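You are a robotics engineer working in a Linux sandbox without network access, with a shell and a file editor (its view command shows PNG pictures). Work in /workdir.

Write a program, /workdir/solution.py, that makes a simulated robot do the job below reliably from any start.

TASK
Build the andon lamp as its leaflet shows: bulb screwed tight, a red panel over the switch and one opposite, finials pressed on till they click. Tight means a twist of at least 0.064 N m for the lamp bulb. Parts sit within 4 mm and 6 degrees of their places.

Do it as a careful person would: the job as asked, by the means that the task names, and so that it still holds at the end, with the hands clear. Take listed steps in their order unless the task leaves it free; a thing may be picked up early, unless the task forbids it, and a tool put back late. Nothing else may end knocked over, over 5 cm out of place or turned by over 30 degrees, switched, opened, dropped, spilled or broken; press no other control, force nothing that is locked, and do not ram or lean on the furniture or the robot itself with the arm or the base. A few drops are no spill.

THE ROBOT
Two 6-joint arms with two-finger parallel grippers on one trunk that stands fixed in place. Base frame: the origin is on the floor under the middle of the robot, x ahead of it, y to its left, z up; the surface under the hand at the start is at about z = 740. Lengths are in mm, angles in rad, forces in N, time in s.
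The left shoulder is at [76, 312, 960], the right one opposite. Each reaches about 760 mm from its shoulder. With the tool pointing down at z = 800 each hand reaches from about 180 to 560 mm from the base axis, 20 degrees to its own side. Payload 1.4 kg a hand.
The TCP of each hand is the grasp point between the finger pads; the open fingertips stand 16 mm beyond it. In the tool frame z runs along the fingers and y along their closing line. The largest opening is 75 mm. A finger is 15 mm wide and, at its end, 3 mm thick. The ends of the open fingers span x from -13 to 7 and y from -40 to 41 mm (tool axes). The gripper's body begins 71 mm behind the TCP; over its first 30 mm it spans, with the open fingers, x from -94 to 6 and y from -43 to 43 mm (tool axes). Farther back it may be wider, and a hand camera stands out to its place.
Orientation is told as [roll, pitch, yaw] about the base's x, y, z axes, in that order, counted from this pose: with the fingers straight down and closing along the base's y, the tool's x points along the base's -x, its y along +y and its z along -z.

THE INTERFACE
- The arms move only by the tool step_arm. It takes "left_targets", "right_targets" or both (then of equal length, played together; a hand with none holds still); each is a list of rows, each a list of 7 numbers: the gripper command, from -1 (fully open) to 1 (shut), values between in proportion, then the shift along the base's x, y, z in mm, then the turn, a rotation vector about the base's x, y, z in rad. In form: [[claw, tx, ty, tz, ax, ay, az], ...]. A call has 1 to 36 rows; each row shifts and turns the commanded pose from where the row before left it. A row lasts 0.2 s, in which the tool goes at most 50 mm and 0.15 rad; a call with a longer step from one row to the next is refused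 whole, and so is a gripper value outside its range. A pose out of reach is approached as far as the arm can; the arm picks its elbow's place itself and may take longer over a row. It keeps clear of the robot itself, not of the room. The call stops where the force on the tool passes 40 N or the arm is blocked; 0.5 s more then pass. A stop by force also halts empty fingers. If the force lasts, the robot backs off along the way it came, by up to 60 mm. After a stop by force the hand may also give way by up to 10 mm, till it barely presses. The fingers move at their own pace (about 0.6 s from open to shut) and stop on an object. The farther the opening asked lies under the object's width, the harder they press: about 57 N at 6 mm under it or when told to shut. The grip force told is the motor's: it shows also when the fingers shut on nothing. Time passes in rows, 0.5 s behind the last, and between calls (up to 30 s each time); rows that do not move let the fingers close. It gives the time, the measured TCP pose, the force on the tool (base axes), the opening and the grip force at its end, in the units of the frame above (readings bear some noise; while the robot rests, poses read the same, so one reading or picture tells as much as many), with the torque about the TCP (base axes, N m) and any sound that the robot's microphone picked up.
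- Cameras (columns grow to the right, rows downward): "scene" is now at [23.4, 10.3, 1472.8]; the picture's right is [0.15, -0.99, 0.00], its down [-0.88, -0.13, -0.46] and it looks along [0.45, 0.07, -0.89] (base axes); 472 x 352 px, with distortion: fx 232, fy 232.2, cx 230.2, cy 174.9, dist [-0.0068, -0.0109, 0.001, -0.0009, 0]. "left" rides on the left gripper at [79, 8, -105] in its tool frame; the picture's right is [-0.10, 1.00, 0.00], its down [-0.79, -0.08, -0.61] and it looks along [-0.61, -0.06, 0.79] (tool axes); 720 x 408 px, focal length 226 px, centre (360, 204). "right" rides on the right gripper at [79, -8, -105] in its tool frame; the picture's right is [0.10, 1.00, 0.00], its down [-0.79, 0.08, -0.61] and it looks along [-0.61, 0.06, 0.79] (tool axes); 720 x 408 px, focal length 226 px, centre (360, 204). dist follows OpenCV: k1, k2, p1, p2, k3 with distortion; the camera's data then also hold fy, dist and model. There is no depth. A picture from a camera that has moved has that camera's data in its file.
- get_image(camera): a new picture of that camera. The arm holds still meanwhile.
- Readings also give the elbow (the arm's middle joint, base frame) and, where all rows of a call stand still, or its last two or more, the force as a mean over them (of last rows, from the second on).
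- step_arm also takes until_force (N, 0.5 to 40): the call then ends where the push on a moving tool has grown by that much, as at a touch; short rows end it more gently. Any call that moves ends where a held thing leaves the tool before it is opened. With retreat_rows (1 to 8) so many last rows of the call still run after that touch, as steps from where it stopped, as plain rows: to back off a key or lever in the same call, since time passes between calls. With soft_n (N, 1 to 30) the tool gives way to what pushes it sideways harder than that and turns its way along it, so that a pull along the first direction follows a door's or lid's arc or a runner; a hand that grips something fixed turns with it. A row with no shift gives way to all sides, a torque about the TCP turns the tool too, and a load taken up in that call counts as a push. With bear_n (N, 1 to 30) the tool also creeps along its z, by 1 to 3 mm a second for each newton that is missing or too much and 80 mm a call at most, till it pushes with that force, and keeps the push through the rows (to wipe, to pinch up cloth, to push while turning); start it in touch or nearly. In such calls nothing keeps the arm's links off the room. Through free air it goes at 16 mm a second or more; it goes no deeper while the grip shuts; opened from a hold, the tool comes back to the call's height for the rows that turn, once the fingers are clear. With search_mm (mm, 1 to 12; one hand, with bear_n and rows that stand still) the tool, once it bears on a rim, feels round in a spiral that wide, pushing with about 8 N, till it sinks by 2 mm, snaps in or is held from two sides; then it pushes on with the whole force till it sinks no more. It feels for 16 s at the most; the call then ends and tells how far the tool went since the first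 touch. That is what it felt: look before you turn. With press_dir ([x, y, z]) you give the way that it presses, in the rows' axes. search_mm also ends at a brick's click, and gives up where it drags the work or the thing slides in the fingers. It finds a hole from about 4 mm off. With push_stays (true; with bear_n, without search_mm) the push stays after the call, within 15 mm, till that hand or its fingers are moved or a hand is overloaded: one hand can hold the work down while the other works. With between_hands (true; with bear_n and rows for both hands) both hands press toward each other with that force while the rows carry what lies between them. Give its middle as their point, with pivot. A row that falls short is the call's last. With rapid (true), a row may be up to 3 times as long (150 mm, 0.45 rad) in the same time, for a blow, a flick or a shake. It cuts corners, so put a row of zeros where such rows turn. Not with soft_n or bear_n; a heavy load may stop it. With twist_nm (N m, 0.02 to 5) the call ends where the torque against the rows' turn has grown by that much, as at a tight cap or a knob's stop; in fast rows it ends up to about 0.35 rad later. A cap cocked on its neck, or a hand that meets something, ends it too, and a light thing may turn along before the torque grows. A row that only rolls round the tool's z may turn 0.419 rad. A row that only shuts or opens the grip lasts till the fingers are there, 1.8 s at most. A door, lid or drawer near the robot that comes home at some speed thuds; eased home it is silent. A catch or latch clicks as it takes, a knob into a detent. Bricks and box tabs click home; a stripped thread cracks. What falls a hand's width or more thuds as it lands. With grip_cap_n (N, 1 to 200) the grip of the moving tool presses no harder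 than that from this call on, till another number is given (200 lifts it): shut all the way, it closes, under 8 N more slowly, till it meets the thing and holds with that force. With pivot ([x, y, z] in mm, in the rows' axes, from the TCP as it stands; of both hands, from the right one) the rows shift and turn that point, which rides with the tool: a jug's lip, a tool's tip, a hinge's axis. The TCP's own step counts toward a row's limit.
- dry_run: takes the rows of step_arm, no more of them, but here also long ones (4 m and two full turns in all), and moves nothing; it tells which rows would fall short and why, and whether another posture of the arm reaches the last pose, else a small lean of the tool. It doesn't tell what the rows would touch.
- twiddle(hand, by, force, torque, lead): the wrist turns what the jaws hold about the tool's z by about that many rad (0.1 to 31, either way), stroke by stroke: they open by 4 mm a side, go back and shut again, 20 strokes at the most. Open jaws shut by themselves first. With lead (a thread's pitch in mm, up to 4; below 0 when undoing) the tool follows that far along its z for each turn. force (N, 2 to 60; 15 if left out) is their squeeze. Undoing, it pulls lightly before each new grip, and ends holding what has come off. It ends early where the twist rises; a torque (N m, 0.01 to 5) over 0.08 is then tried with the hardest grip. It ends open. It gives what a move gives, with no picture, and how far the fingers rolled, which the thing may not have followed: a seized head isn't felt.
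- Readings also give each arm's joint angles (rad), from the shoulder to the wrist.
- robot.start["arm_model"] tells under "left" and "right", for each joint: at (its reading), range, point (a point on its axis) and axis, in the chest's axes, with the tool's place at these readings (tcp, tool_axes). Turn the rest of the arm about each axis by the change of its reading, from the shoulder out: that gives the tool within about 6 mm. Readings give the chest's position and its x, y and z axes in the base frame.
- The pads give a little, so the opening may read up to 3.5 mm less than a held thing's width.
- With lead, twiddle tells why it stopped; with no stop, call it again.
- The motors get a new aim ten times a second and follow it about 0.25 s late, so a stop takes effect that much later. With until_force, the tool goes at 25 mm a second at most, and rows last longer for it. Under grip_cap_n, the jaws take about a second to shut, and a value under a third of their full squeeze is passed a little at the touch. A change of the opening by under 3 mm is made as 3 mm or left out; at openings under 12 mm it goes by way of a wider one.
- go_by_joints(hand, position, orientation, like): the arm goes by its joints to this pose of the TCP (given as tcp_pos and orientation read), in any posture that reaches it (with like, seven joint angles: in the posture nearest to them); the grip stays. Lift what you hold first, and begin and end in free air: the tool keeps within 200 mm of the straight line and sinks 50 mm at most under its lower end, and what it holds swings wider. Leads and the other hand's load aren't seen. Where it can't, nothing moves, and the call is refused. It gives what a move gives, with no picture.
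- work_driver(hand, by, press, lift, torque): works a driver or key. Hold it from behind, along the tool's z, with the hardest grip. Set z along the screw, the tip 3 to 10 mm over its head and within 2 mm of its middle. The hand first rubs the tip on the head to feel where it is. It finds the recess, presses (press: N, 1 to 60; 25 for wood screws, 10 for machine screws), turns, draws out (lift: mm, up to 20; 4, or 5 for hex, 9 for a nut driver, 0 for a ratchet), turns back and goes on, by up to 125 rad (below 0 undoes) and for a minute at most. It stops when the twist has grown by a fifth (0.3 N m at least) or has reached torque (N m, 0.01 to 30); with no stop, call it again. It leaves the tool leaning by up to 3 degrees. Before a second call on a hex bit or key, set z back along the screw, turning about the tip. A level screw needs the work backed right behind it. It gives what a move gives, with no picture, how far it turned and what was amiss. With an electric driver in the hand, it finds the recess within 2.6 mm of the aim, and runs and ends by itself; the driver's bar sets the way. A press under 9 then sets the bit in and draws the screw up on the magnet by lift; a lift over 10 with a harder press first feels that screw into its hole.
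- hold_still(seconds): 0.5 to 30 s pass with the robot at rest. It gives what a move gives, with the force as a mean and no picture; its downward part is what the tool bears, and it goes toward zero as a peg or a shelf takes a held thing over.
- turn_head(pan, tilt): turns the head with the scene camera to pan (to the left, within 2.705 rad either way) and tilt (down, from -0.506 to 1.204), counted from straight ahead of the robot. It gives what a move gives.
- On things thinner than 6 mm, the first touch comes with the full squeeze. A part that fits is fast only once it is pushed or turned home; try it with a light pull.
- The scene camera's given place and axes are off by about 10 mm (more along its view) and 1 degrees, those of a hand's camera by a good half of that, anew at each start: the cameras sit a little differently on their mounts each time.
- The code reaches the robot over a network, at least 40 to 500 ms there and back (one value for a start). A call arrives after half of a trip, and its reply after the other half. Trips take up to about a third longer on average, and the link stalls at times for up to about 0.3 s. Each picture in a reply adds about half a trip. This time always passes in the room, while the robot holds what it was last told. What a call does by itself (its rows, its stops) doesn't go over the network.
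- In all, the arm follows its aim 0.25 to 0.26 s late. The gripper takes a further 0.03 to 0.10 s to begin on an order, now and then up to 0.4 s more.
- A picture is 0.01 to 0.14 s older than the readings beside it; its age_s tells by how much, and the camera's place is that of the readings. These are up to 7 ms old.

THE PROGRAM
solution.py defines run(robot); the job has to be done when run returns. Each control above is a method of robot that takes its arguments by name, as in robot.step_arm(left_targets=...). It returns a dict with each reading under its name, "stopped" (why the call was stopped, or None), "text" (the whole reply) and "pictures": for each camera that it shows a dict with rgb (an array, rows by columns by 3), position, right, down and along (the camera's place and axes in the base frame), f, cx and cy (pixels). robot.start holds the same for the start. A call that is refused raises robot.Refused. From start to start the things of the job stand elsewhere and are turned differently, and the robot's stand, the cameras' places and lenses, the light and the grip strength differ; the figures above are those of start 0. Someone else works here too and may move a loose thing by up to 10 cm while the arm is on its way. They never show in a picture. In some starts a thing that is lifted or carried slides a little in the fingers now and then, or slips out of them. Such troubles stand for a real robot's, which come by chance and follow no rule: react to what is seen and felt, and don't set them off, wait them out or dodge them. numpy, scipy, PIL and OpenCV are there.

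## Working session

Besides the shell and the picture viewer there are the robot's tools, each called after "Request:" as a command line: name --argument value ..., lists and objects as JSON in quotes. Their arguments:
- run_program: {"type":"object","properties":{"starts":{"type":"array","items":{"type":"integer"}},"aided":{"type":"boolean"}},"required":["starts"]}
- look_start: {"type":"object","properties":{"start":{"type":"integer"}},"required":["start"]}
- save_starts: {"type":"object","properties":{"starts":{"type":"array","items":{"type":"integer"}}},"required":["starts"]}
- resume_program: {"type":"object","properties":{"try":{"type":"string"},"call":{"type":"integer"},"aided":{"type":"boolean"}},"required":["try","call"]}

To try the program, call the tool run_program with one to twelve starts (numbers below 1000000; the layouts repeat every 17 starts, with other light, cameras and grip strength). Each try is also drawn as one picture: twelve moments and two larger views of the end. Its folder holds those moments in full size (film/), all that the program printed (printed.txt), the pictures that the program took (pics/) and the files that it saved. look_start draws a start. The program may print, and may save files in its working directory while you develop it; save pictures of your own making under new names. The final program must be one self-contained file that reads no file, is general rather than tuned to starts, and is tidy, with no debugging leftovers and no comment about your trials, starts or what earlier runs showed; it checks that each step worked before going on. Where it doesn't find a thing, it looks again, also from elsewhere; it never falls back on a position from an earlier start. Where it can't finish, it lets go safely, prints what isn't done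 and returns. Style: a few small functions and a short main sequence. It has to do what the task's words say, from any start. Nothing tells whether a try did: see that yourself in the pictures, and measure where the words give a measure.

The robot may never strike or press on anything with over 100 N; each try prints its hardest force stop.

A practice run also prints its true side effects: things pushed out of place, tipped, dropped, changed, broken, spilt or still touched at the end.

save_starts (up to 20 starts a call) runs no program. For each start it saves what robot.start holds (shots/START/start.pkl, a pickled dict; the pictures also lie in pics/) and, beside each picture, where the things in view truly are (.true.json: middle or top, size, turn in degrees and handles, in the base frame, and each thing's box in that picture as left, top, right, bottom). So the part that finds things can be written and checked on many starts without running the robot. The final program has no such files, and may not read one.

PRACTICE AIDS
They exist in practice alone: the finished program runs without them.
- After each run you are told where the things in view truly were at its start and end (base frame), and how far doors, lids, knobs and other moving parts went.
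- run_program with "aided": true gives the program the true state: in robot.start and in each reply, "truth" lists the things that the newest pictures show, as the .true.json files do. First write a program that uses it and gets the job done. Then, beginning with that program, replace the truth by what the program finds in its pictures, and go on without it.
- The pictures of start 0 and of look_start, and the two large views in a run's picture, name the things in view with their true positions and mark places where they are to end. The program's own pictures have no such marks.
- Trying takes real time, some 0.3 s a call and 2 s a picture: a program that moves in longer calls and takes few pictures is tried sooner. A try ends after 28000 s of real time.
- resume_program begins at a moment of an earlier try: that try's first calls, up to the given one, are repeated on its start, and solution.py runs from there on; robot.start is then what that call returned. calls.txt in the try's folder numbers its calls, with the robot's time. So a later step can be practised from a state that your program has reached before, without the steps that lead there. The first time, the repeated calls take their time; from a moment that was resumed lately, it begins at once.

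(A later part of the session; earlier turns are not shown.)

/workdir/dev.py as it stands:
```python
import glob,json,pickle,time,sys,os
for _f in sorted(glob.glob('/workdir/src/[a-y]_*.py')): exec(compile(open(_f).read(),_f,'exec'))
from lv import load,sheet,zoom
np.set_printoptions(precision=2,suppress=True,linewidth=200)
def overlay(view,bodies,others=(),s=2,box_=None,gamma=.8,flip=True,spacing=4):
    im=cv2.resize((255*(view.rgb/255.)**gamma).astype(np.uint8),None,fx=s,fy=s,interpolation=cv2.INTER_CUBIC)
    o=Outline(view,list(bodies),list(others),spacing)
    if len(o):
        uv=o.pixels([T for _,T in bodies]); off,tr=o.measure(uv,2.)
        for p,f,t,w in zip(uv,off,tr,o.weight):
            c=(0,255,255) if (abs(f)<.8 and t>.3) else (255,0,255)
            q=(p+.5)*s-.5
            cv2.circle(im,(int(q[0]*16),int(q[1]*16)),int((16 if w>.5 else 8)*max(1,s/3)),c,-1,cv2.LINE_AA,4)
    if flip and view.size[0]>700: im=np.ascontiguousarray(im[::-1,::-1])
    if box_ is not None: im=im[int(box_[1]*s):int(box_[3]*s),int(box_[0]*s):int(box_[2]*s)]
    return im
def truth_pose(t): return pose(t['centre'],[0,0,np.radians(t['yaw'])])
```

```bash
cd /workdir && cat src/i_detect.py src/j_plan.py
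```

```text
# ---------------------------------------------------------------- finding loose parts

UPRIGHT, ON_SIDE, ON_END, UPSIDE_DOWN = (pose(turn=np.pi / 2 * t) for t in (0 * X, X, Y, 2 * X))
# For each kind of part: its main material, and the ways in which it can lie.
LOOKS = {
    "battery": ("green", [UPRIGHT, pose(turn=0.55 * X), ON_SIDE, ON_END]),
    "holder": ("white", [UPRIGHT, ON_SIDE, UPSIDE_DOWN]),
    "bulb": ("glass", [ON_END, pose(turn=2.1 * Y)]),
    "plain rail": ("dark", [UPRIGHT, ON_SIDE]),
    "lipped rail": ("light", [UPRIGHT, ON_SIDE, UPSIDE_DOWN]),
    "finial": ("brass", [UPRIGHT, ON_END]),
    "post": ("post", [ON_END]),
    "red panel": ("red", [ON_SIDE]),
    "cream panel": ("cream", [ON_SIDE]),
}
ROUND, REVERSIBLE = ("bulb", "finial"), ("battery", "plain rail")
HUES = np.array([[1, -1, 0], [0, -1, 1], [1 / 3, 1 / 3, 1 / 3]], np.float32).T
WARMTH = np.array([0.025, -0.045, -0.04])
SURE, LIKELY, POSSIBLE = 0.42, 0.3, 0.15
LYING_FLAT = np.array([3, 3, 0.3, 0.005, 0.005, 0.12])
LYING_ASLANT = np.array([3, 3, 3, 0.12, 0.12, 0.12])


def coarse_grid(view):
    return np.mgrid[2:view.size[1]:4, 2:view.size[0]:4][::-1].transpose(1, 2, 0)


def mask(view, bodies):
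    """For every fourth pixel, the depth up to which a part would show apart from the bodies, and their material."""
    uv = coarse_grid(view)
    depth, _, material, _ = view.cast(bodies, uv.reshape(-1, 2))
    low = apply(view.pose, view.rays(uv.reshape(-1, 2)) * depth[:, None])[:, 2] < 1
    floor = low & np.isin(material, [MATERIAL[name] for name in ("felt", "table", "light")])
    depth = np.where(floor, depth + 25, depth - 45).reshape(uv.shape[:2])
    return cv2.erode(depth, np.ones((2, 2))), material.reshape(uv.shape[:2])


def study(bench, view):
    """Prepares a picture for finding parts: masks what stands there anyway, and takes colours against the felt."""
    view.open, material = mask(view, view.sees(bench.bodies(bench.loose())) + view.others)
    view.depth = view.open
    colour, usual = np.log(view.smooth(0.7) + 25), LOG_COLOUR[MATERIAL["felt"]]
    felt = colour[2::4, 2::4][material == MATERIAL["felt"]]
    felt = np.percentile(felt, 55, axis=0) if len(felt) > 50 else usual
    view.tint = (colour - felt.astype(np.float32)) @ HUES
    view.palette = (np.minimum(LOG_COLOUR - usual + felt, np.log(275)) - felt) @ HUES
    return view


def likeness(view, tint, material):
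    """How much colours look like a material, from 0 to 1, in plain light, in glare or in light thrown back by wood."""
    mean = view.palette[MATERIAL[material]]
    glare = 0.25 * (view.palette[MATERIAL["white"]] - mean)
    spread = [0.04, 0.04, 0.12 if mean[2] > 0 else 0.22] + np.array([0.2, 0.2, 0.1]) * abs(mean)
    cover = np.diag(spread ** 2) + np.outer(glare, glare) + np.outer(WARMTH, WARMTH)
    off = (tint - (mean + 0.3 * glare).astype(np.float32)) @ np.linalg.cholesky(inv(cover)).astype(np.float32)
    return 1 / (1 + np.einsum("...i,...i", off, off) / 6) ** 2


def probe(view, points):
    """Colours at points[n, m] of the world, and the weight of each: zero where it is hidden."""
    seen = apply(inv(view.pose).astype(np.float32), points.astype(np.float32))
    uv = view.project(seen).astype(np.float32)
    cell = (uv / 4).astype(int)
    depth = view.depth[cell[..., 1].clip(0, len(view.depth) - 1), cell[..., 0].clip(0, view.depth.shape[1] - 1)]
    z = np.maximum(seen[..., 2], 1)
    weight = (view.holds(uv) & (z > 30) & (z < depth)) * np.minimum(view.f / z, 1.5)
    return np.concatenate([cv2.remap(view.tint, rows, None, cv2.INTER_LINEAR)
                           for rows in np.array_split(uv, len(uv) // 30000 + 1)]), weight


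def resting(kind, rest):
    """A part lying on z = 0 in one of its ways."""
    T = LOOKS[kind][1][rest]
    return raised(T, -apply(T, SHAPES[kind].points)[:, 2].min())


@functools.cache
def stencil(kind, rest):
    """Points of a part just inside and just outside its outline as seen from above; of a round part, from the side."""
    T = ON_END if kind in ROUND else LOOKS[kind][1][rest]
    above = View(dict(f=9000, cx=100.5, cy=100.5, rgb=np.zeros((201, 201, 3)),
                      right=X, down=-Y, along=-Z, position=9000 * Z))
    uv = np.mgrid[:201, :201][::-1].reshape(2, -1).T
    depth = above.cast([(SHAPES[kind], inv(above.pose) @ T)], uv)[0].reshape(201, 201)
    inset = cv2.distanceTransform((depth < 9100).astype(np.uint8), cv2.DIST_L2, 5)
    ring = cv2.findContours((inset > 3).astype(np.uint8), cv2.RETR_EXTERNAL, cv2.CHAIN_APPROX_NONE)[0][0][:, 0]
    count = 12 + len(ring) // 16
    u, v = ring[np.arange(count) * len(ring) // count].T
    dv, du = np.gradient(cv2.GaussianBlur(inset, (0, 0), 1.5))
    inside = np.c_[u - 100, 100 - v, (9000 - depth[v, u]) * (kind not in ROUND)]
    outside = inside + 7 * unit(np.c_[-du[v, u], dv[v, u], np.zeros(count)])
    return apply(inv(T), inside), apply(inv(T), outside)


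def stencil_scores(kind, rest, poses, views):
    """How well the pictures show a part's colour inside its outline and another outside, at each pose."""
    inside, outside = stencil(kind, rest)
    axes, places = poses[:, :3, :3].transpose(0, 2, 1).copy(), poses[:, None, :3, 3]
    score, total = 0, 0.5 * len(inside)
    for view in views:
        if kind in ROUND:
            axes[:, 1] = unit(np.cross(axes[:, 2], places[:, 0] - view.pose[:3, 3]))
        (a, weight), (b, _) = probe(view, inside @ axes + places), probe(view, outside @ axes + places)
        contrast, like = np.sqrt(np.einsum("...i,...i", a - b, a - b)), likeness(view, a, LOOKS[kind][0])
        if kind == "bulb":
            like = np.where(inside[:, 2] < -12, 0.3 + 0.5 * likeness(view, a, "steel"), like)
        score += (weight * like * contrast / (contrast + 0.15)).sum(1)
        total += weight.sum(1)
    return score / total


def proposals(kind, views, places):
    """Likely poses of a kind of part near the places, the best first, each with its way of lying."""
    material, rests = LOOKS[kind]
    round_about = 16 * np.array([0 * X, X, Y, -X, -Y])
    salience, total = 0, 0.5
    for view in views:
        tint, weight = probe(view, places[:, None] + round_about)
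        contrast = norm(tint[:, 1:] - tint[:, :1], axis=2).max(1)
        salience += weight[:, 0] * likeness(view, tint[:, 0], material) * contrast / (contrast + 0.15)
        total += weight[:, 0]
    chance = (salience / total) ** 4 + 1e-12
    found = []
    for rest in range(len(rests)):
        T, inside = resting(kind, rest), stencil(kind, rest)[0]
        n = 300 * len(inside) if len(places) > 5000 else 80 * len(inside)
        poses = spin(2, RANDOM.uniform(0, 2 * np.pi, n)) @ T
        anchors = apply_each(poses, inside[RANDOM.integers(len(inside), size=n)] * RANDOM.uniform(0.6, 1, (n, 1)))
        poses[:, :2, 3] += (places[RANDOM.choice(len(places), n, p=chance / chance.sum())] - anchors)[:, :2]
        poses[:, 2, 3] += ground(poses[:, :3, 3])
        size = norm(inside, axis=1).max()
        for jitter in (1.0, 0.7, 0.4, 0.25, 0):
            scores = stencil_scores(kind, rest, poses, views)
            best = distinct(poses, scores, 0.3 * size, 16 if jitter else 8)
            poses, scores = poses[best], scores[best]
            if jitter:
                poses = np.concatenate([poses, jittered(np.repeat(poses, 40, axis=0), size, jitter)])
        found += [(score, rest, T) for score, T in zip(scores, poses)]
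    return sorted(found, key=lambda item: -item[0])


def distinct(poses, scores, apart, count):
    """Indices of the best poses that differ in place or heading."""
    marks = np.c_[poses[:, :3, 3] / apart, 0.8 * poses[:, :2, 2], 0.02 * apart * poses[:, :2, 0]]
    scores, chosen = scores.copy(), []
    while len(chosen) < count and scores.max() >= 0:
        chosen.append(scores.argmax())
        scores[norm(marks - marks[chosen[-1]], axis=1) < 1] = -1
    return chosen


def jittered(poses, size, scale):
    steps = RANDOM.normal(0, scale, (len(poses), 6))
    turns = Rotation.from_rotvec(steps[:, 3:] * [3, 3, 6] / max(size, 20)).as_matrix()
    out = poses.copy()
    out[:, :3, :3] = turns @ poses[:, :3, :3]
    out[:, :3, 3] += steps[:, :3] * [3, 3, 2]
    out[:, :2, 3] += poses[:, :2, 0] * RANDOM.normal(0, scale * size / 8, (len(poses), 1))
    return out


def fitted(kind, T, spread, views, bodies):
    """A part fitted to pictures from a first guess, with the share of its outline that they confirm.

    Each picture after the first may lie a little off, as the cameras' places are not known exactly.
    """
    def model(x):
        shifts = np.r_[0, 0, x[6:]].reshape(-1, 2)
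        return [[(SHAPES[kind], pose([*shift, 0]) @ inv(view.pose) @ nudged(T, x[:6]))]
                for view, shift in zip(views, shifts)]

    cover = block_diag(np.diag(spread ** 2) if spread.ndim == 1 else spread, 0.4 * np.eye(2 * len(views) - 2))
    fit = Fit(views, model, [view.sees(bodies) + view.others for view in views], cover, 3.0)
    unsure = fit.unsure()
    blurs = [blur for blur in (6, 3.5, 2) if blur < 0.6 * unsure] + [1.2]
    part = Thing(kind, nudged(T, fit.search(blurs, 60 + 60 * len(blurs)).refine().x[:6]))
    part.share, part.length = (value[0] for value in fit.support())
    part.merit = 0.6 * part.share
    return part


def level(kind, rest, T):
    """The pose near T in which a part lies flat on the board or the table."""
    flat = resting(kind, rest)
    turn = T @ inv(flat)
    flat = pose([*T[:2, 3], 0], np.arctan2(turn[1, 0] - turn[0, 1], turn[0, 0] + turn[1, 1]) * Z) @ flat
    points = apply(flat, skin(SHAPES[kind], 6))
    return raised(flat, np.percentile(ground(points[points[:, 2] < 2.5]), 60))


def settled(kind, rest, T, views, bodies):
    """The better of two fits: lying flat on the board or the table, or lying aslant."""
    flat, aslant = (fitted(kind, *guess, views, bodies)
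                    for guess in ((level(kind, rest, T), LYING_FLAT), (T, LYING_ASLANT)))
    flat.share += 0.04 + 1.5 / norm(SHAPES[kind].points, axis=1).max()
    part = max(flat, aslant, key=lambda part: part.share)
    part.merit = part.share * np.sqrt(0.03 + stencil_scores(kind, rest, part.pose[None], views)[0])
    part.rest = rest
    part.flat = part is flat  #dbg
    if kind in REVERSIBLE and part.pose[2, 2] < -0.3:
        part.pose = part.pose @ UPSIDE_DOWN
    return part


def detect(bench, kind, views, places, hint=None):
    """The likeliest part of this kind that the pictures show near the places and that is not known yet."""
    bodies = bench.bodies()
    known, loose = Obstacles(bodies), [(t.shape, t.pose) for t in bench.loose()]
    for view in views:
        view.depth = np.minimum(view.open, mask(view, view.sees(loose))[0]) if loose else view.open
    places = places[known.gaps(places) > 3]
    guesses = proposals(kind, views, places) if len(places) else []
    if hint:
        guesses.insert(0, (guesses[0][0] if guesses else 0, hint.rest, hint.pose))
    found, reach = None, 6 + 0.4 * norm(SHAPES[kind].points, axis=1).max()
    for _ in range(5):
        if not guesses or found and (found.merit > SURE or guesses[0][0] < 0.1):
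            break
        place = guesses[0][2][:3, 3]
        here = [g for g in guesses if norm(g[2][:3, 3] - place) < reach]
        guesses = [g for g in guesses if norm(g[2][:3, 3] - place) >= reach]
        best = sorted(views, key=lambda view: -probe(view, place[None, None] + 8 * np.eye(3))[1].sum())[:3]
        parts = [settled(kind, rest, T, best, bodies) for score, rest, T in here[:6] if score >= 0.65 * here[0][0]]
        parts = [part for part in parts if known.gaps(part.pose[None, :3, 3])[0] > 0]
        found = max(parts + [found] * bool(found), key=lambda part: part.merit, default=None)
    return found


# ---------------------------------------------------------------- choosing grasps

def round_pinches(height, width, price=0):
    return [((0, 0, height), np.cos(a) * X + np.sin(a) * Y, width, price) for a in np.arange(12) * np.pi / 12]


PANEL_PINCHES = [((x, 0, z), Y, 4, abs(x) / 30 + (53 - z) / 6) for x in (-32, -16, 0, 16, 32) for z in (53, 38)]
# For each kind of part: its pinches (middle, closing line, width, price), how far past the middle
# the fingertips may reach, and how many turns about its z axis leave it the same.
HOLDS = {
    "battery": ([((0, 0, 5), Y, 30, 0), ((0, 0, 5), X, 46, 2), ((0, 0, 0), Z, 17, 3), ((0, 0, 0), Y, 30, 1)],
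                (3.5,), 2),
    "holder": (round_pinches(6, 26.5), (8,), 4),
    "bulb": (round_pinches(10.5, 32), (8, 12), 24),
    "post": ([((0, 0, z), axis, 18.5, 0.3 + z / 100) for z in (-30, -5, 20, 40) for axis in (X, Y)], (12, 4), 4),
    "red panel": (PANEL_PINCHES, (8,), 2),
    "cream panel": (PANEL_PINCHES, (8,), 2),
    "plain rail": ([((x, 0, 0.5), Y, 18.2, abs(x) / 30) for x in (-35, -18, 0, 18, 35)]
                   + [((x, 0, 0), Z, 11, 0.5) for x in (-30, 0, 30, -68, 68)], (3.5, 2), 2),
    "lipped rail": ([((x, 0, 5), Y, 18.2, abs(x) / 30) for x in (-35, -18, 0, 18, 35)]
                    + [((x, 0, 0), Z, 22, 0.5) for x in (-25, 0, 25)]
                    + [((x, 0, 5.5), Z, 11, 1.0) for x in (-68, 68)], (4, 7), 2),
    "finial": (round_pinches(-2, 15.6) + round_pinches(1, 15.6, 2) + [((0, 0, 0), Z, 18.7, 2)], (2, 4), 24),
    "base": ([((x, 47.2 * s, 30), Y, 48, 0) for x in (-4, -2, 0, 2, 4) for s in (1, -1)], (8,), 1),
}
# The ways of lying, as in LOOKS, in which a part may be put down, and how far it may lean when it is let go.
PUT_DOWN = {"battery": [(0, 0), (0, 0.7)], "holder": [(0, 0), (1, 0)], "bulb": [(0, 0)], "post": [(0, 0)],
            "finial": [(0, 0), (1, 0)], "plain rail": [(0, 0), (0, 0.75)], "lipped rail": [(0, 0), (0, 0.4)]}
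COMPACT = ("battery", "holder", "bulb", "finial")
# A grasp: the tool's pose in the part's frame, the width held, a price, the length of the approach, the middle
# between the pads, and the width once a part that was taken askew has turned flat between them.
GRASP = np.dtype([("tool", float, (4, 4)), ("width", float), ("price", float), ("approach", float),
                  ("middle", float, 3), ("narrow", float)])
SPARE, HOVER, SQUEEZED = 13.0, 12.0, 40.0
LEANING = np.array([0, 0, 0, 0.42, 0, 0])
LAMP_ZONE, PART_ZONE = Shape(box("room", 600, 230, 50)), Shape(box("room", 130, 130, 50))


def swept(x, z):
    """Whether points in the tool's frame lie where the fingers close."""
    return (x < 8) & (x > -9 - 0.9 * (16 - z)) & (z < 17.5)


@functools.cache
def grasps(kind):
    """All ways to hold a kind of part squarely."""
    pinches, overlaps, _ = HOLDS[kind]
    rows = []
    for (middle, axis, width, price), sign, overlap in itertools.product(pinches, (1, -1), overlaps):
        for angle in np.radians(np.arange(0, 360, 5)):
            z = pose(turn=angle * axis)[:3, :3] @ (Y if axis[2] else -Z)
            T = frame(np.cross(sign * axis, z), sign * axis, z, middle - (16 - overlap) * z)
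            x, y, z = apply(inv(T), skin(SHAPES[kind], 3)).T
            bumps = swept(x, z) & (abs(y) > width / 2 + 1.5) & (abs(y) < width / 2 + 30)
            bumps |= (z < -58) & (x > -98) & (x < 12) | (z < -88) & (x < 108) & (x > 0)
            if not bumps.any():
                approach = np.clip(42 - z[(x < 8) & (x > -30)].min(), 40, 100)
                rows.append((T, width, price + 0.05 * (max(overlaps) - overlap), approach, middle, width))
    return np.array(rows, GRASP)


def grasps_askew(part):
    """Grasps that close level, turned aside from the square ones; they serve to carry a part to a better place."""
    holds, up, found = grasps(part.kind), part.pose[2, :3], []
    holds = holds[(abs(holds["tool"][:, :3, 1] @ up) < 0.3) & (holds["tool"][:, :3, 2] @ up < 0)]
    closing = holds["tool"][:, :3, 1]
    levelling = Rotation.from_rotvec(np.cross(up, closing) * (closing @ up)[:, None])
    for angle in (-0.7, -0.45, -0.22, 0, 0.22, 0.45, 0.7):
        turned, turn = holds.copy(), (Rotation.from_rotvec(angle * up) * levelling).as_matrix()
        turned["tool"][:, :3, 3] -= holds["middle"]
        turned["tool"][:, :3] = turn @ turned["tool"][:, :3]
        turned["tool"][:, :3, 3] += holds["middle"]
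        x, y, z = apply_each(inv(turned["tool"])[:, None], skin(part.shape, 4)).T
        turned["width"] = np.maximum(2 * (abs(y) * swept(x, z)).max(0), holds["width"] + 0.1)
        turned["price"] += 2 + 5 * abs(angle)
        found.append(turned[turned["width"] < OPEN - SPARE])
    return np.concatenate(found)


def alike(kind, T):
    """All poses in which a part looks as it does at T."""
    return T @ spin(2, np.arange(HOLDS[kind][2]) * 2 * np.pi / HOLDS[kind][2])


def height_of_hand(arm, tools, widths):
    """How far the hand stays above the board or the table."""
    corners = [(finger.points[:12], s / 2) for finger, s in zip(arm.fingers, (1, -1))]
    corners += [(p - 3 * Z, 0) for p in (arm.palm.points, HEEL.points, MOTOR.points[::2], BRACKET.points)]
    points = np.concatenate([p + np.multiply.outer(widths * s, Y)[:, None] for p, s in corners], axis=1)
    points = points @ tools[:, :3, :3].transpose(0, 2, 1) + tools[:, None, :3, 3]
    height = points[..., 2] - ground(points)
    return np.minimum(height[:, :24].min(1), height[:, 24:].min(1) - 6)


def stance_costs(arm, obstacles, poses, holds, rise, prices=0, exact=True):
    """Costs[pose, grasp] of holding a part at these poses with these grasps: infinite where the arm cannot
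    reach or has no room to come and go, along its fingers when empty and straight up with the part.
    Unless it has to be exact, the hand may lean a little to spare the wrist."""
    limit, loose = (200, 0) if exact else (400, 0.42)
    leeway = np.array([[loose], [0.42], [0.42], [loose], [loose]])
    tool = (poses[:, None] @ holds["tool"]).reshape(-1, 4, 4)
    prices = np.broadcast_to(prices + holds["price"], (len(poses), len(holds))).ravel()
    cost, holds = np.full(len(tool), np.inf), np.tile(holds, len(poses))
    rows = np.flatnonzero((tool[:, 2, 2] < 0.05) & np.isfinite(prices))
    rows = rows[arm.rough_reach(tool[rows]) > -0.3]
    rows = rows[np.argsort(prices[rows] + tool[rows, 2, 2] + RANDOM.uniform(0, 3, len(rows)))[:12 * limit]]
    above = height_of_hand(arm, tool[rows], holds["width"][rows] + SPARE)
    rows, above = rows[above > 0.5], above[above > 0.5]
    if len(rows):
        tool, back = tool[rows], -holds["approach"][rows]
        stances = np.stack([tool, tool @ slid(back / 2, Z), tool @ slid(back, Z),
                            raised(tool, rise / 2), raised(tool, rise)])
        q, reach = arm.angles(stances)
        fair = (reach > 0.03 - leeway) & ((q > LOWEST + 0.03) & (q < HIGHEST - 0.03 + LEANING)).all(2)
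        keep = np.flatnonzero(fair.all(0) & (np.ptp(q, axis=0).max(1) < 0.9))
        tilt, reach = np.arccos(-tool[:, 2, 2].clip(-1, 1)), reach.min(0)
        rough = prices[rows] + 12 * (0.2 - reach).clip(0) + 80 * (-0.1 - reach).clip(0) + 1.2 * tilt ** 2
        rough += 0.6 / above.clip(0.3, 6) + sum(3 * (norm((q[0] - bad) * LEVER, axis=1) < 50) for bad in arm.balked)
        keep = keep[np.argsort(rough[keep] + RANDOM.uniform(0, 2, len(keep)))]
        for batch in np.array_split(keep, len(keep) // limit + 1):
            if len(batch) and (cost < SQUEEZED).sum() < limit / 3:
                q, reach = arm.leaned(stances[:, batch].reshape(-1, 4, 4))
                room = arm_clearance(arm, q, obstacles, np.tile(holds["width"][rows[batch]] + SPARE, 5))
                room = np.where(reach > 0, room, -9).reshape(5, -1).min(0)
                cost[rows[batch]] = rough[batch] + np.select([room > 1, room > -1.5],
                                                             [6 / room.clip(1, 12), SQUEEZED - room], np.inf)
    return cost.reshape(len(poses), -1)


class Move:
    """Take a part with this arm and grasp, and bring it to this pose: its seat, or a rest on the board."""

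    def __init__(self, cost=np.inf, part=None, arm=None, hold=None, goal=None):
        self.cost, self.part, self.arm, self.hold, self.goal = cost, part, arm, hold, goal
        self.rest = self.ends = None


def cheapest(moves):
    return min(moves, key=lambda move: move.cost, default=Move())


def first_holds(bench, part, at=None, obstacles=None, askew=False):
    """For each arm that can take a part, or that holds it: the grasps, priced for taking it."""
    for arm in bench.arms:
        if arm.held is part and at is None:
            return [(arm, np.array([(inv(part.pose), arm.width, 0, arm.approach, 0 * X, arm.width)], GRASP))]
    found, obstacles = [], obstacles or bench.obstacles([part])
    for arm in bench.arms:
        holds = grasps_askew(part) if askew else grasps(part.kind).copy()
        poses = (part.pose if at is None else at)[None]
        holds["price"] = stance_costs(arm, obstacles, poses, holds, part.lift, exact=False)[0]
        found += [(arm, holds[np.isfinite(holds["price"])])]
    return [(arm, holds) for arm, holds in found if len(holds)]


def pick_price(bench, part, obstacles):
    """The price of the cheapest grasp that gets a part away from where it lies."""
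    for askew in (False, True)[:1 + (part.kind in COMPACT)]:
        prices = [holds["price"].min() for _, holds in first_holds(bench, part, None, obstacles, askew)]
        if min(prices, default=np.inf) < 7:
            break
    return min(prices, default=np.inf)


def best_move(bench, part, options, goals, rise, prices=0):
    """The cheapest way to bring a part to one of the goals with one of the arms and grasps on offer."""
    moves = []
    for arm, holds in options:
        cost = stance_costs(arm, bench.obstacles([part]), goals, holds, rise, np.reshape(prices, (-1, 1)))
        goal, k = np.unravel_index(cost.argmin(), cost.shape)
        moves.append(Move(cost[goal, k], part, arm, holds[k], goals[goal]))
    return cheapest(moves)


def free_spots(bench, part, rest, lean, count, shun):
    """Poses, drawn at random, in which a part could be put down on the board, clear of the lamp and the shunned."""
    lying = pose(turn=lean * X) @ LOOKS[part.kind][1][rest]
    lying = raised(lying, 4 * (lean > 0) - apply(lying, part.shape.points)[:, 2].min())
    poses = spin(2, RANDOM.uniform(0, 2 * np.pi, 600)) @ lying
    poses[:, :2, 3] = RANDOM.uniform([-170, -400], [90, 400], (600, 2))
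    zones = [(LAMP_ZONE, bench.base.pose)] + [(PART_ZONE, pose(thing.pose[:3, 3])) for thing in shun]
    room = bench.obstacles([part], zones).clearance(part.shape, poses, 10, berth=20)
    on_board = ground(apply_each(poses[:, None], 1.1 * part.shape.points[::3])).min(1) == 0
    return poses[np.argsort(-room - 100 * on_board)[:min(count, (on_board & (room > 0)).sum())]]


def detour(bench, part, options, shun):
    """A move that puts a part down where the rest of its way to a seat is cheap."""
    moves, seat = [], bench.next_seat(part.kind)
    for _, (rest, lean) in itertools.product(range(10), PUT_DOWN.get(part.kind, ()) if options else ()):
        spots = free_spots(bench, part, rest, lean, 4, shun)
        if len(spots):
            move = best_move(bench, part, options, np.concatenate([alike(part.kind, T) for T in spots]), LIFT, lean)
            if move.cost < np.inf:
                move.rest, move.ends = rest, level(part.kind, rest, move.goal)
                move.cost += min(seat.best_move(bench, part, first_holds(bench, part, move.ends)).cost, 40)
                moves.append(move)
            if sum(move.cost < 25 for move in moves) > 4 or len(moves) > 9:
                break
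    return cheapest(moves)


def way_aside(bench, part, shun=()):
    """The cheapest detour, with a grasp askew if the square ones are dear."""
    move = detour(bench, part, first_holds(bench, part), shun)
    if move.cost > 13 and part.kind in COMPACT and not bench.held():
        return cheapest([move, detour(bench, part, first_holds(bench, part, askew=True), shun)])
    return move


def in_the_way(bench, part):
    """The things that are best moved before a part is taken."""
    near = [t for t in bench.things if t is not part and not t.seated and t.kind in PUT_DOWN]
    near = sorted(near, key=lambda thing: norm((thing.pose - part.pose)[:2, 3]))[:4]
    best = np.inf, ()
    for others in (c for count in range(5) for c in itertools.combinations(near, count)):
        if 8 * len(others) + 2 < best[0]:
            price = 8 * len(others) + pick_price(bench, part, bench.obstacles([part, *others]))
            best = min(best, (price, others), key=lambda pair: pair[0])
    return best[1]
```

```bash
cd /workdir; cat mk.py; cat hooks.py; cat x7.py; ls runs | tail -5; ls runs/035 2>/dev/null | head -20
```

```text
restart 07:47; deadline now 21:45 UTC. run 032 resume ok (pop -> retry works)
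run 033: snap force is per finial (11..30N); far post blocked at ~29-31; swap after 2 presses
run 034 = aided 109..120 (src_c14), started 09:36
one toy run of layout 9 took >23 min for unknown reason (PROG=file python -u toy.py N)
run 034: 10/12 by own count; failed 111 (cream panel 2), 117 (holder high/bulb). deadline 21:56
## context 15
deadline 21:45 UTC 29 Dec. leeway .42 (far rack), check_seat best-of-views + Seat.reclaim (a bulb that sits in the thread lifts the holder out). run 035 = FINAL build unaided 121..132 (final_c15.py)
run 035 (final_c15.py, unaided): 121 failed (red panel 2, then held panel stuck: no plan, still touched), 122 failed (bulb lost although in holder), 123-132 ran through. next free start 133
"""mk.py -> final file; mk.py - -> with debugging; mk.py RUNDIR CALL -> for resume_program; mk.py exp.py"""
import glob,sys
s=''.join(open(f).read() for f in sorted(glob.glob('/workdir/src/[a-z]_*.py'))); a=sys.argv[1:]
if a:
    s+='\n'+open('/workdir/hooks.py').read()+(open(a[0]).read() if a[0].endswith('.py') else '')
    s+='''
_run=run
def run(robot):
    open('prog.py','w').write(open('/workdir/solution.py').read())
    REC.append(rec.Rec(robot))
    try: _run(REC[0])
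    except SystemExit: pass
    except Exception: print(traceback.format_exc()); builtins.print('CRASH')
'''
else: s=''.join(l for l in s.splitlines(True) if '#dbg' not in l)
open('/workdir/solution.py','w').write(s); compile(s,'solution.py','exec'); print(s.count('\n'),'lines')
import sys,os,time; sys.path.insert(0,'/workdir')
import rec
np.set_printoptions(precision=1,suppress=True,linewidth=200)
def said(reply):
    return ' | '.join(l for l in reply['text'].split('\n') if not l.startswith(('time','left','right','chest','head pan','truth')))[:260]
def checkpoint(bench,steps):
    bench.left=len(steps)
    if not steps or len(steps)>21: return
    what=f"{steps[0][3].kind} {steps[0][3].local[:2, 3]}" if len(steps)<20 else steps[0][0]
    n=bench.robot.n; print(f'== {what} call {n} t={max(a.reply["time"] for a in bench.arms):.0f} cpu={time.process_time():.0f}',flush=True)
    rec.dump((bench,bench.seats),f'state{n}.pkl',globals())
    if len(steps)<=STOP: raise SystemExit
STOP=-1
def keep(bench,part,views,found):
    import copy
    b=copy.copy(bench); b.overview=None; b.arms=[]; b.seats=[]; V=[copy.copy(v) for v in views]
    for v in V: v.tint=None; v.rgb=cv2.imencode('.png',v.rgb)[1]
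    rec.dump((b,part,V,found,found and true(part.kind,found.pose[:3,3])),f'exam{bench.robot.n}.pkl',globals())
def report(bench):
    print('== end',f't={max(a.reply["time"] for a in bench.arms):.0f} cpu={time.process_time():.0f}',sum(bool(s.part) for s in bench.seats))
    builtins.print('filled',sum(bool(s.part and s.fast) for s in bench.seats),'of 19')
def resume(bench):
    import glob
    now=bench.robot.start['time']
    if now<1: return bench
    C=[]
    for f in glob.glob(f'/workdir/runs/*_start{START}/state*.pkl'):
        d,n=f[:-4].split('/state')
        if os.path.exists(d+'/calls.txt') and d!=os.getcwd():
            t=[float(l.split()[1]) for l in open(d+'/calls.txt') if l.split()[0]==n]
            if t: C.append((round(abs(t[0]-now),0),-int(d.split('/')[-1][:3]),f,int(n)))
    _,_,f,n=min(C); bench.robot.n=n; print('resumed',f,min(C)[0])
    b,old=rec.restore(f,globals(),bench.robot); b.seats=lamp_seats(b.base)
    for k,v in bench.__dict__.items(): b.__dict__.setdefault(k,v)
    for a,new in zip(b.arms,bench.arms):
        for k,v in new.__dict__.items(): a.__dict__.setdefault(k,v)
    for t in b.things:
        for k,v in bench.base.__dict__.items(): t.__dict__.setdefault(k,v)
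    for s,o in zip(b.seats,old): s.part,s.fast=o.part,getattr(o,"fast",s.fast)
    return b
import builtins,traceback
LOG=open('log.txt','w')
def print(*a,**k): builtins.print(*([f'[{REC[0].n}]'] if REC else []),*a,file=LOG,flush=True)
REC=[]
def mm(g): return g*[1,1,1,1e3,1e3,1e3]
START=int(os.getcwd().split('start')[-1]) if 'start' in os.getcwd() else 0
NAMES={'battery pack':'battery','bulb holder':'holder','lamp bulb':'bulb','brass finial':'finial','plain rail':'plain rail','lipped rail':'lipped rail','lamp post':'post','red lamp panel':'red panel','cream lamp panel':'cream panel'}
def true(kind,p):
    """true place less p, yaw, tilt"""
    r=REC[0]
    if not r.truth: return ''
    if not hasattr(true,'base'):
        import lay; d=os.getcwd(); os.chdir('/workdir'); true.base=lay.base(START%17); os.chdir(d)
    c=[(np.array(t['centre'])-true.base-p,t['yaw'],t['tilt']) for t in r.truth if NAMES.get(t['name'])==kind]
    return min(c,key=lambda c:norm(c[0])) if c else ''

def panel_steps(v, back, lead, lean, n):
    if v == 'B':
        return [(0, back + 9 * Z, lean, STILL), (6, back - Z, lean, STILL), (3, back - Z, lean, -0.5 * Z),
                (6, lead - Z, lean, lead - 0.5 * Z), (7, lead - 3 * Z, 0.2 * lean, lead - Z), (6, -3 * Z, STILL, 0.5 * lead - 2 * Z), (3, -3 * Z, STILL, -2 * Z)]
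    if v == 'D':
        return [(0, back + 9 * Z, lean, STILL), (6, back - Z, lean, STILL), (3, back - Z + 3 * n, lean, -0.5 * Z), (5, back - Z - 3 * n, lean, -0.8 * Z),
                (3, -Z, lean, 0.3 * lead - 0.8 * Z), (4, lead - Z + 2.5 * n, 0.7 * lean, 0.7 * lead - Z), (5, lead - Z - 2.5 * n, 0.3 * lean, 0.7 * lead - 1.5 * Z),
                (5, 2 * n - Z, STILL, 0.3 * lead - 2 * Z), (5, -2 * Z, STILL, -2 * Z)]
    return [(0, 9 * Z, STILL, STILL), (6, -Z, STILL, STILL), (3, 3.5 * n - Z, STILL, -0.8 * Z), (5, -3.5 * n - Z, STILL, -Z), (3, -Z, STILL, 0.6 * lead - 1.2 * Z),
            (3, 3 * n - Z, STILL, -1.5 * Z), (3, -Z, STILL, -0.6 * lead - 1.5 * Z), (3, -3 * n - Z, STILL, -1.5 * Z), (3, -Z, STILL, 0.7 * lead - 2 * Z), (3, -Z, STILL, -0.5 * lead - 2 * Z), (4, -2 * Z, STILL, -2 * Z)]

ERRORS = [(0,0,0),(2.5,1.5,0),(-2.5,-1.5,0),(2.5,-1.5,0),(-2.5,1.5,0),(0,1.5,-6),(4.5,0,0),(-4.5,0,0)]
PLAN = [('BDE'[(k + START) % 3], *e) for e in ERRORS for k in range(3)]

def trials(bench):
    seat = bench.next_seat('red panel')
    catch_up(bench)
    move = next_move(bench, seat); arm, part = move.arm, move.part
    print('  MOVE', arm.name, round(move.cost, 1), move.hold['middle'], move.goal[:3, 3], np.degrees(np.arccos(-(move.goal @ move.hold['tool'])[2, 2])).round())
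    if not arm.held: take(bench, move)
    while PLAN:
        if len(PLAN) % 3 == 0 or 'target' not in locals(): target = line_up(bench, arm, seat, move.goal)
        else: bench.look(arm, [p.part for p in seat.posts]); target = nearest_alike(part.kind, seat.pose, move.goal)
        v, dx, dy, dz = PLAN.pop(0); near = 1
        T = arm.tool @ part.pose; e = true(part.kind, T[:3, 3]); pinch = apply(T, move.hold['middle'])
        if e != '' and abs(e[0][1]) > 2.2:
            fix = pose(pinch, X * e[0][1] / 53) @ pose(-pinch) @ T
            part.pose = arm.taken = inv(arm.tool) @ fix; print('  FIXED', e)
        mouth = raised(target, seat.entry); foot = foot_of(part, mouth); pinch = apply(mouth, move.hold['middle'])
        far = np.sign(arm.tool[1, 2]) * bench.base.pose[:3, 1]
        lead = -near * far; lean = np.cross(Z, lead * 0.07) * (v != 'E'); back = -1.3 * lead * (v != 'E')
        real = mouth
        mouth = pose(pinch + dx * X + dz * Z, X * dy * np.sign(arm.tool[1, 2]) / 115) @ pose(-pinch) @ mouth; foot = foot_of(part, mouth)
        rim = pose(foot + back, lean) @ pose(-foot) @ mouth
        bench.lamp_cover = bench.lamp_cover + np.diag(NUDGED ** 2)
        try:
            arm.settle(raised(rim, 9) @ inv(part.pose), 1.5)
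            n = mm(gap(raised(rim, 9), arm.tool @ part.pose))
            arm.feel(mouth @ inv(part.pose), foot, panel_steps(v, back, lead, lean, X))
            g = mm(gap(real, arm.tool @ part.pose)); f = foot_of(part, arm.tool @ part.pose) - foot_of(part, real)
            F = arm.force
            print('  TRIAL', v, near, dx, dy, dz, 'OK ' if f[2] < -6 else 'BAD', 'foot', f, 'rot', g[3:].round(), 'F', F, 'near', n[:3], 'err', e and e[0], 'J4 %.2f' % arm.q[3])
        except Setback as s:
            print('  TRIAL', v, near, dx, dy, dz, 'SETBACK', s)
            if arm.lost_hold(): raise
        if not back_out(arm, seat, target): print('  STUCK')
    return True

def run(robot):
    bench = Bench(robot)
    steps = [("calibrate the cameras", 2, calibrate), ("find the board", 2, find_board)]
    steps += [("get a hand's bearings", 6, get_bearings, arm) for arm in bench.arms]
    steps += [("find the parts", 4, survey), ("make room", 20, make_room), ("post", 10, fill, bench.seats[3]), ("post", 10, fill, bench.seats[4]), ("trials", 4, trials)]
    for step in steps:
        print('==', step[0], max(a.reply["time"] for a in bench.arms), time.process_time())
        if not persist(bench, *step): break
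    print('== end', max(a.reply["time"] for a in bench.arms), time.process_time())
035_start128
035_start129
035_start130
035_start131
035_start132
```

```bash
cd /workdir && cat runs/035_start121/printed.txt | tail -40; echo ------; cat runs/035_start122/printed.txt | tail -30; cat t92.py; cat t95.py | head -40; ls runs/035_start121 runs/035_start121/pics | head -30
```

```text
Setback in the step to screw in a bulb: the left arm was stopped: it fell short.
Setback in the step to put in a red panel: the red panel does not go in.
Setback in the step to put in a red panel: the red panel does not go in.
Setback in the step to put in a red panel: the red panel does not go in.
Setback in the step to put in a red panel: the red panel does not go in.
Setback in the step to put in a red panel: the red panel does not go in.
Setback in the step to put in a red panel: no hand finds a way to do it.
Setback in the step to put in a red panel: no hand finds a way to do it.
Setback in the step to put in a red panel: no hand finds a way to do it.
Setback in the step to put in a red panel: no hand finds a way to do it.
Setback in the step to put in a red panel: no hand finds a way to do it.
Setback in the step to put in a red panel: no hand finds a way to do it.
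Setback in the step to put in a red panel: no hand finds a way to do it.
Setback in the step to put in a red panel: no hand finds a way to do it.
Setback in the step to put in a red panel: no hand finds a way to do it.
Setback in the step to put in a red panel: no hand finds a way to do it.
Setback in the step to put in a red panel: no hand finds a way to do it.
Setback in the step to put in a red panel: no hand finds a way to do it.
Setback in the step to put in a red panel: no hand finds a way to do it.
Setback in the step to put in a red panel: no hand finds a way to do it.
Setback in the step to put in a red panel: no hand finds a way to do it.
Could not put in a red panel: no hand finds a way to do it.
Not done: put in a red panel, put in a cream panel, put in a cream panel, put in a plain rail, put in a plain rail, put in a lipped rail, put in a lipped rail, press on a finial, press on a finial, press on a finial, press on a finial
Setback in the step to draw the hands clear: out of the left arm's reach.
Setback in the step to draw the hands clear: out of the left arm's reach.
Setback in the step to draw the hands clear: out of the left arm's reach.
Setback in the step to draw the hands clear: out of the left arm's reach.
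Setback in the step to draw the hands clear: out of the left arm's reach.
Setback in the step to draw the hands clear: out of the left arm's reach.
Could not draw the hands clear: out of the left arm's reach.
------
Setback in the step to screw in a bulb: the bulb is not where it was.
Setback in the step to screw in a bulb: the right arm was stopped: stopped in row 5 (right hand): the held thing left the tool; the commanded pose is now the measured one.
Setback in the step to screw in a bulb: the bulb does not sit in its seat.
Setback in the step to screw in a bulb: no bulb is in sight.
Setback in the step to screw in a bulb: no bulb is in sight.
Setback in the step to screw in a bulb: no bulb is in sight.
Setback in the step to screw in a bulb: no bulb is in sight.
Setback in the step to screw in a bulb: no bulb is in sight.
Setback in the step to screw in a bulb: no bulb is in sight.
Setback in the step to screw in a bulb: the right arm was stopped: it fell short.
Setback in the step to screw in a bulb: no bulb is in sight.
Setback in the step to screw in a bulb: no bulb is in sight.
Setback in the step to screw in a bulb: no bulb is in sight.
Setback in the step to screw in a bulb: no bulb is in sight.
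Setback in the step to screw in a bulb: no bulb is in sight.
Setback in the step to screw in a bulb: no bulb is in sight.
Setback in the step to screw in a bulb: no bulb is in sight.
Setback in the step to screw in a bulb: the left arm was stopped: it fell short.
Setback in the step to screw in a bulb: the left arm was stopped: it fell short.
Setback in the step to screw in a bulb: no bulb is in sight.
Could not screw in a bulb: no bulb is in sight.
Not done: screw in a bulb, put in a post, put in a post, put in a post, put in a post, put in a red panel, put in a red panel, put in a cream panel, put in a cream panel, put in a plain rail, put in a plain rail, put in a lipped rail, put in a lipped rail, press on a finial, press on a finial, press on a finial, press on a finial
from dbg import *
import sys,time
run,s,n=map(int,sys.argv[1:4])
C=rec.calls(run,s); b,_=restore(run,s,n,C)
seat=[x for x in b.seats if not x.part][0]
print(seat.kind, seat.pose[:3,3], 'base', twist(b.base.pose))
for a in b.arms: print(a.name, inv(a.footing(a.errors))[:3,3], a.errors[ZERO].round(3))
for part in [t for t in b.things if t.kind==seat.kind and not t.seated]:
    print('part',part.pose[:3,3], part.lift)
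    opts=first_holds(b,part)
    for arm,holds in opts:
        print(arm.name,len(holds), holds['price'].min())
        tools=part.pose@holds['tool']
        tilt=np.degrees(np.arccos(-tools[:,2,2]))
        for h,t,T in sorted(zip(holds,tilt,tools),key=lambda x:x[0]['price'])[:12]: print('   ',h['middle'],round(t),T[:3,2].round(2),T[:3,0].round(2),round(h['price'],1))
        for drop in seat.drops:
            goals=alike(seat.kind,raised(seat.pose,drop))
            cost=stance_costs(arm,b.obstacles([part]),goals,holds,seat.entry+HOVER-drop)
            print('  drop',drop,np.isfinite(cost).sum(),cost.min())
    for arm in b.arms:
      for drop in seat.drops:
        holds=grasps(seat.kind).copy()
        goals=alike(seat.kind,raised(seat.pose,drop))
        cost=stance_costs(arm,b.obstacles([part]),goals,holds,seat.entry+HOVER-drop)
        print('ALL',arm.name,drop,np.isfinite(cost).sum(),cost.min())
        for g,k in zip(*np.unravel_index(np.argsort(cost.ravel())[:8],cost.shape)):
            T=goals[g]@holds['tool'][k]
            if np.isfinite(cost[g,k]): print('     ',holds['middle'][k],T[:3,2].round(2),T[:3,0].round(2),cost[g,k].round(1))
from dev import *
from PIL import Image
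d='/workdir/runs/035_start122/pics/'
def pic(n):
    j=json.load(open(d+n+'.json')); j['rgb']=np.array(Image.open(d+n+'.png').convert('RGB')); return View(j)
W=pose([490,50,751]); base=inv(W)@pose([451,51,751],np.radians(2)*Z)
things=[t for t in kit() if t.kind not in('base',)]
B=[(t.shape,t.pose) for t in things if t.kind not in('table','bin')]+[(SHAPES['base'],base),(SHAPES['holder'],base@pose(45.2*Z))]
bulb=base@pose(78.7*Z); ims=[]; V=[]
for n in '213_right 215_right 217_right 219_right 222_right 224_right 227_left 229_left'.split():
    v=pic(n); P=inv(W)@v.told; best=None
    for k in range(8):
        f=Fit([v],lambda x:[[(s,inv(nudged(P,x))@T) for s,T in B]],[[(SHAPES['table'],inv(P))]],[12,12,12,.05,.05,.05]); v.pose=P
        f.y=RANDOM.normal(0,1,6)*(k>0); sh,l=f.align().support(); q=sh@l/l.sum()
        if not best or q>best[0]: best=q,nudged(P,f.x)
    v.pose=best[1]; v.others=[]; V.append(v)
    bodies=B+[(SHAPES['table'],np.eye(4))]
    h=fitted('bulb',bulb,HOME,[v],bodies); a=fitted('bulb',bulb,LET_GO,[v],bodies)
    print(n,round(best[0],2),'home',round(h.share,2),round(h.length),'amiss',round(a.share,2),gap(bulb,a.pose))
    im=overlay(v,v.sees([(SHAPES['bulb'],h.pose)]),v.sees(bodies),s=4,flip=False,spacing=3)
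    u=v.project(apply(inv(v.pose),bulb[:3,3]))*4; im=np.pad(im,((300,300),(300,300),(0,0)))[int(u[1])+300-200:int(u[1])+500,int(u[0])+300-170:int(u[0])+470][::-1,::-1]
    ims.append(np.ascontiguousarray(im))
sheet(ims,4); pickle.dump([(v.pose) for v in V],open('/tmp/v122.pkl','wb'))
runs/035_start121:
calls.txt
film
film.png
pics
printed.txt
solution.py

runs/035_start121/pics:
000_left.json
000_left.png
000_right.json
000_right.png
000_scene.json
000_scene.png
002_left.json
002_left.png
005_right.json
005_right.png
006_scene.json
006_scene.png
009_left.json
009_left.png
013_right.json
013_right.png
016_right.json
016_right.png
020_left.json
020_left.png
024_left.json
```

```bash
cd /workdir && for s in 123 124 125 126 127 128 129 130 131 132; do echo "== $s $(tail -1 runs/035_start$s/calls.txt | cut -c1-60)"; sed 's/Setback in the step to //' runs/035_start$s/printed.txt | sort | uniq -c | sort -rn | cut -c1-170; done
```

```text
== 123 626 2172.4 s step_arm
      2 put in a post: the post does not go in.
      1 put in a red panel: the red panel does not go in.
== 124 748 2427.1 s step_arm
      1 put in a post: the post does not go in.
      1 make room: the right arm was stopped: stopped in row 1 (right hand): the held thing left the tool; the commanded pose is now the measured one.
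== 125 789 2697.6 s step_arm
      2 put in a post: the post does not go in.
      2 make room: the finial is not where it was.
      1 put in a plain rail: the plain rail does not go in.
      1 press on a finial: the fingers do not get round the finial.
== 126 694 2485.4 s step_arm
      2 put in a holder: no hand finds a way to do it.
      1 put in a plain rail: the plain rail does not go in.
      1 put in a plain rail: no hand finds a way to do it.
      1 press on a finial: the finial does not go in.
== 127 732 2288.7 s step_arm
      2 press on a finial: the finial does not come into line with its seat.
== 128 904 3018.3 s step_arm
      4 press on a finial: the finial is not where it was.
      4 press on a finial: the finial does not go in.
      3 put in a cream panel: the cream panel is not where it was.
      2 put in a post: the post does not go in.
      2 put in a plain rail: the plain rail does not go in.
      1 screw in a bulb: the bulb is not where it was.
      1 put in a red panel: the red panel does not go in.
      1 put in a lipped rail: the lipped rail does not go in.
      1 put in a holder: the holder does not go in.
      1 put in a cream panel: the lamp is not where it was.
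      1 put in a cream panel: the cream panel does not go in.
      1 press on a finial: the lamp is not where it was.
== 129 631 2159.3 s step_arm
      1 put in a lipped rail: the lipped rail does not go in.
== 130 633 2002.1 s step_arm
      1 screw in a bulb: the bulb is not where it was.
      1 put in a plain rail: no hand finds a way to do it.
      1 put in a holder: the holder does not go in.
      1 press on a finial: the finial does not go in.
== 131 745 2294.0 s step_arm
      2 put in a post: the post does not go in.
      1 put in a holder: the holder does not go in.
== 132 674 2176.9 s step_arm
      2 press on a finial: the finial does not snap on.
      1 put in a post: the post does not go in.
```

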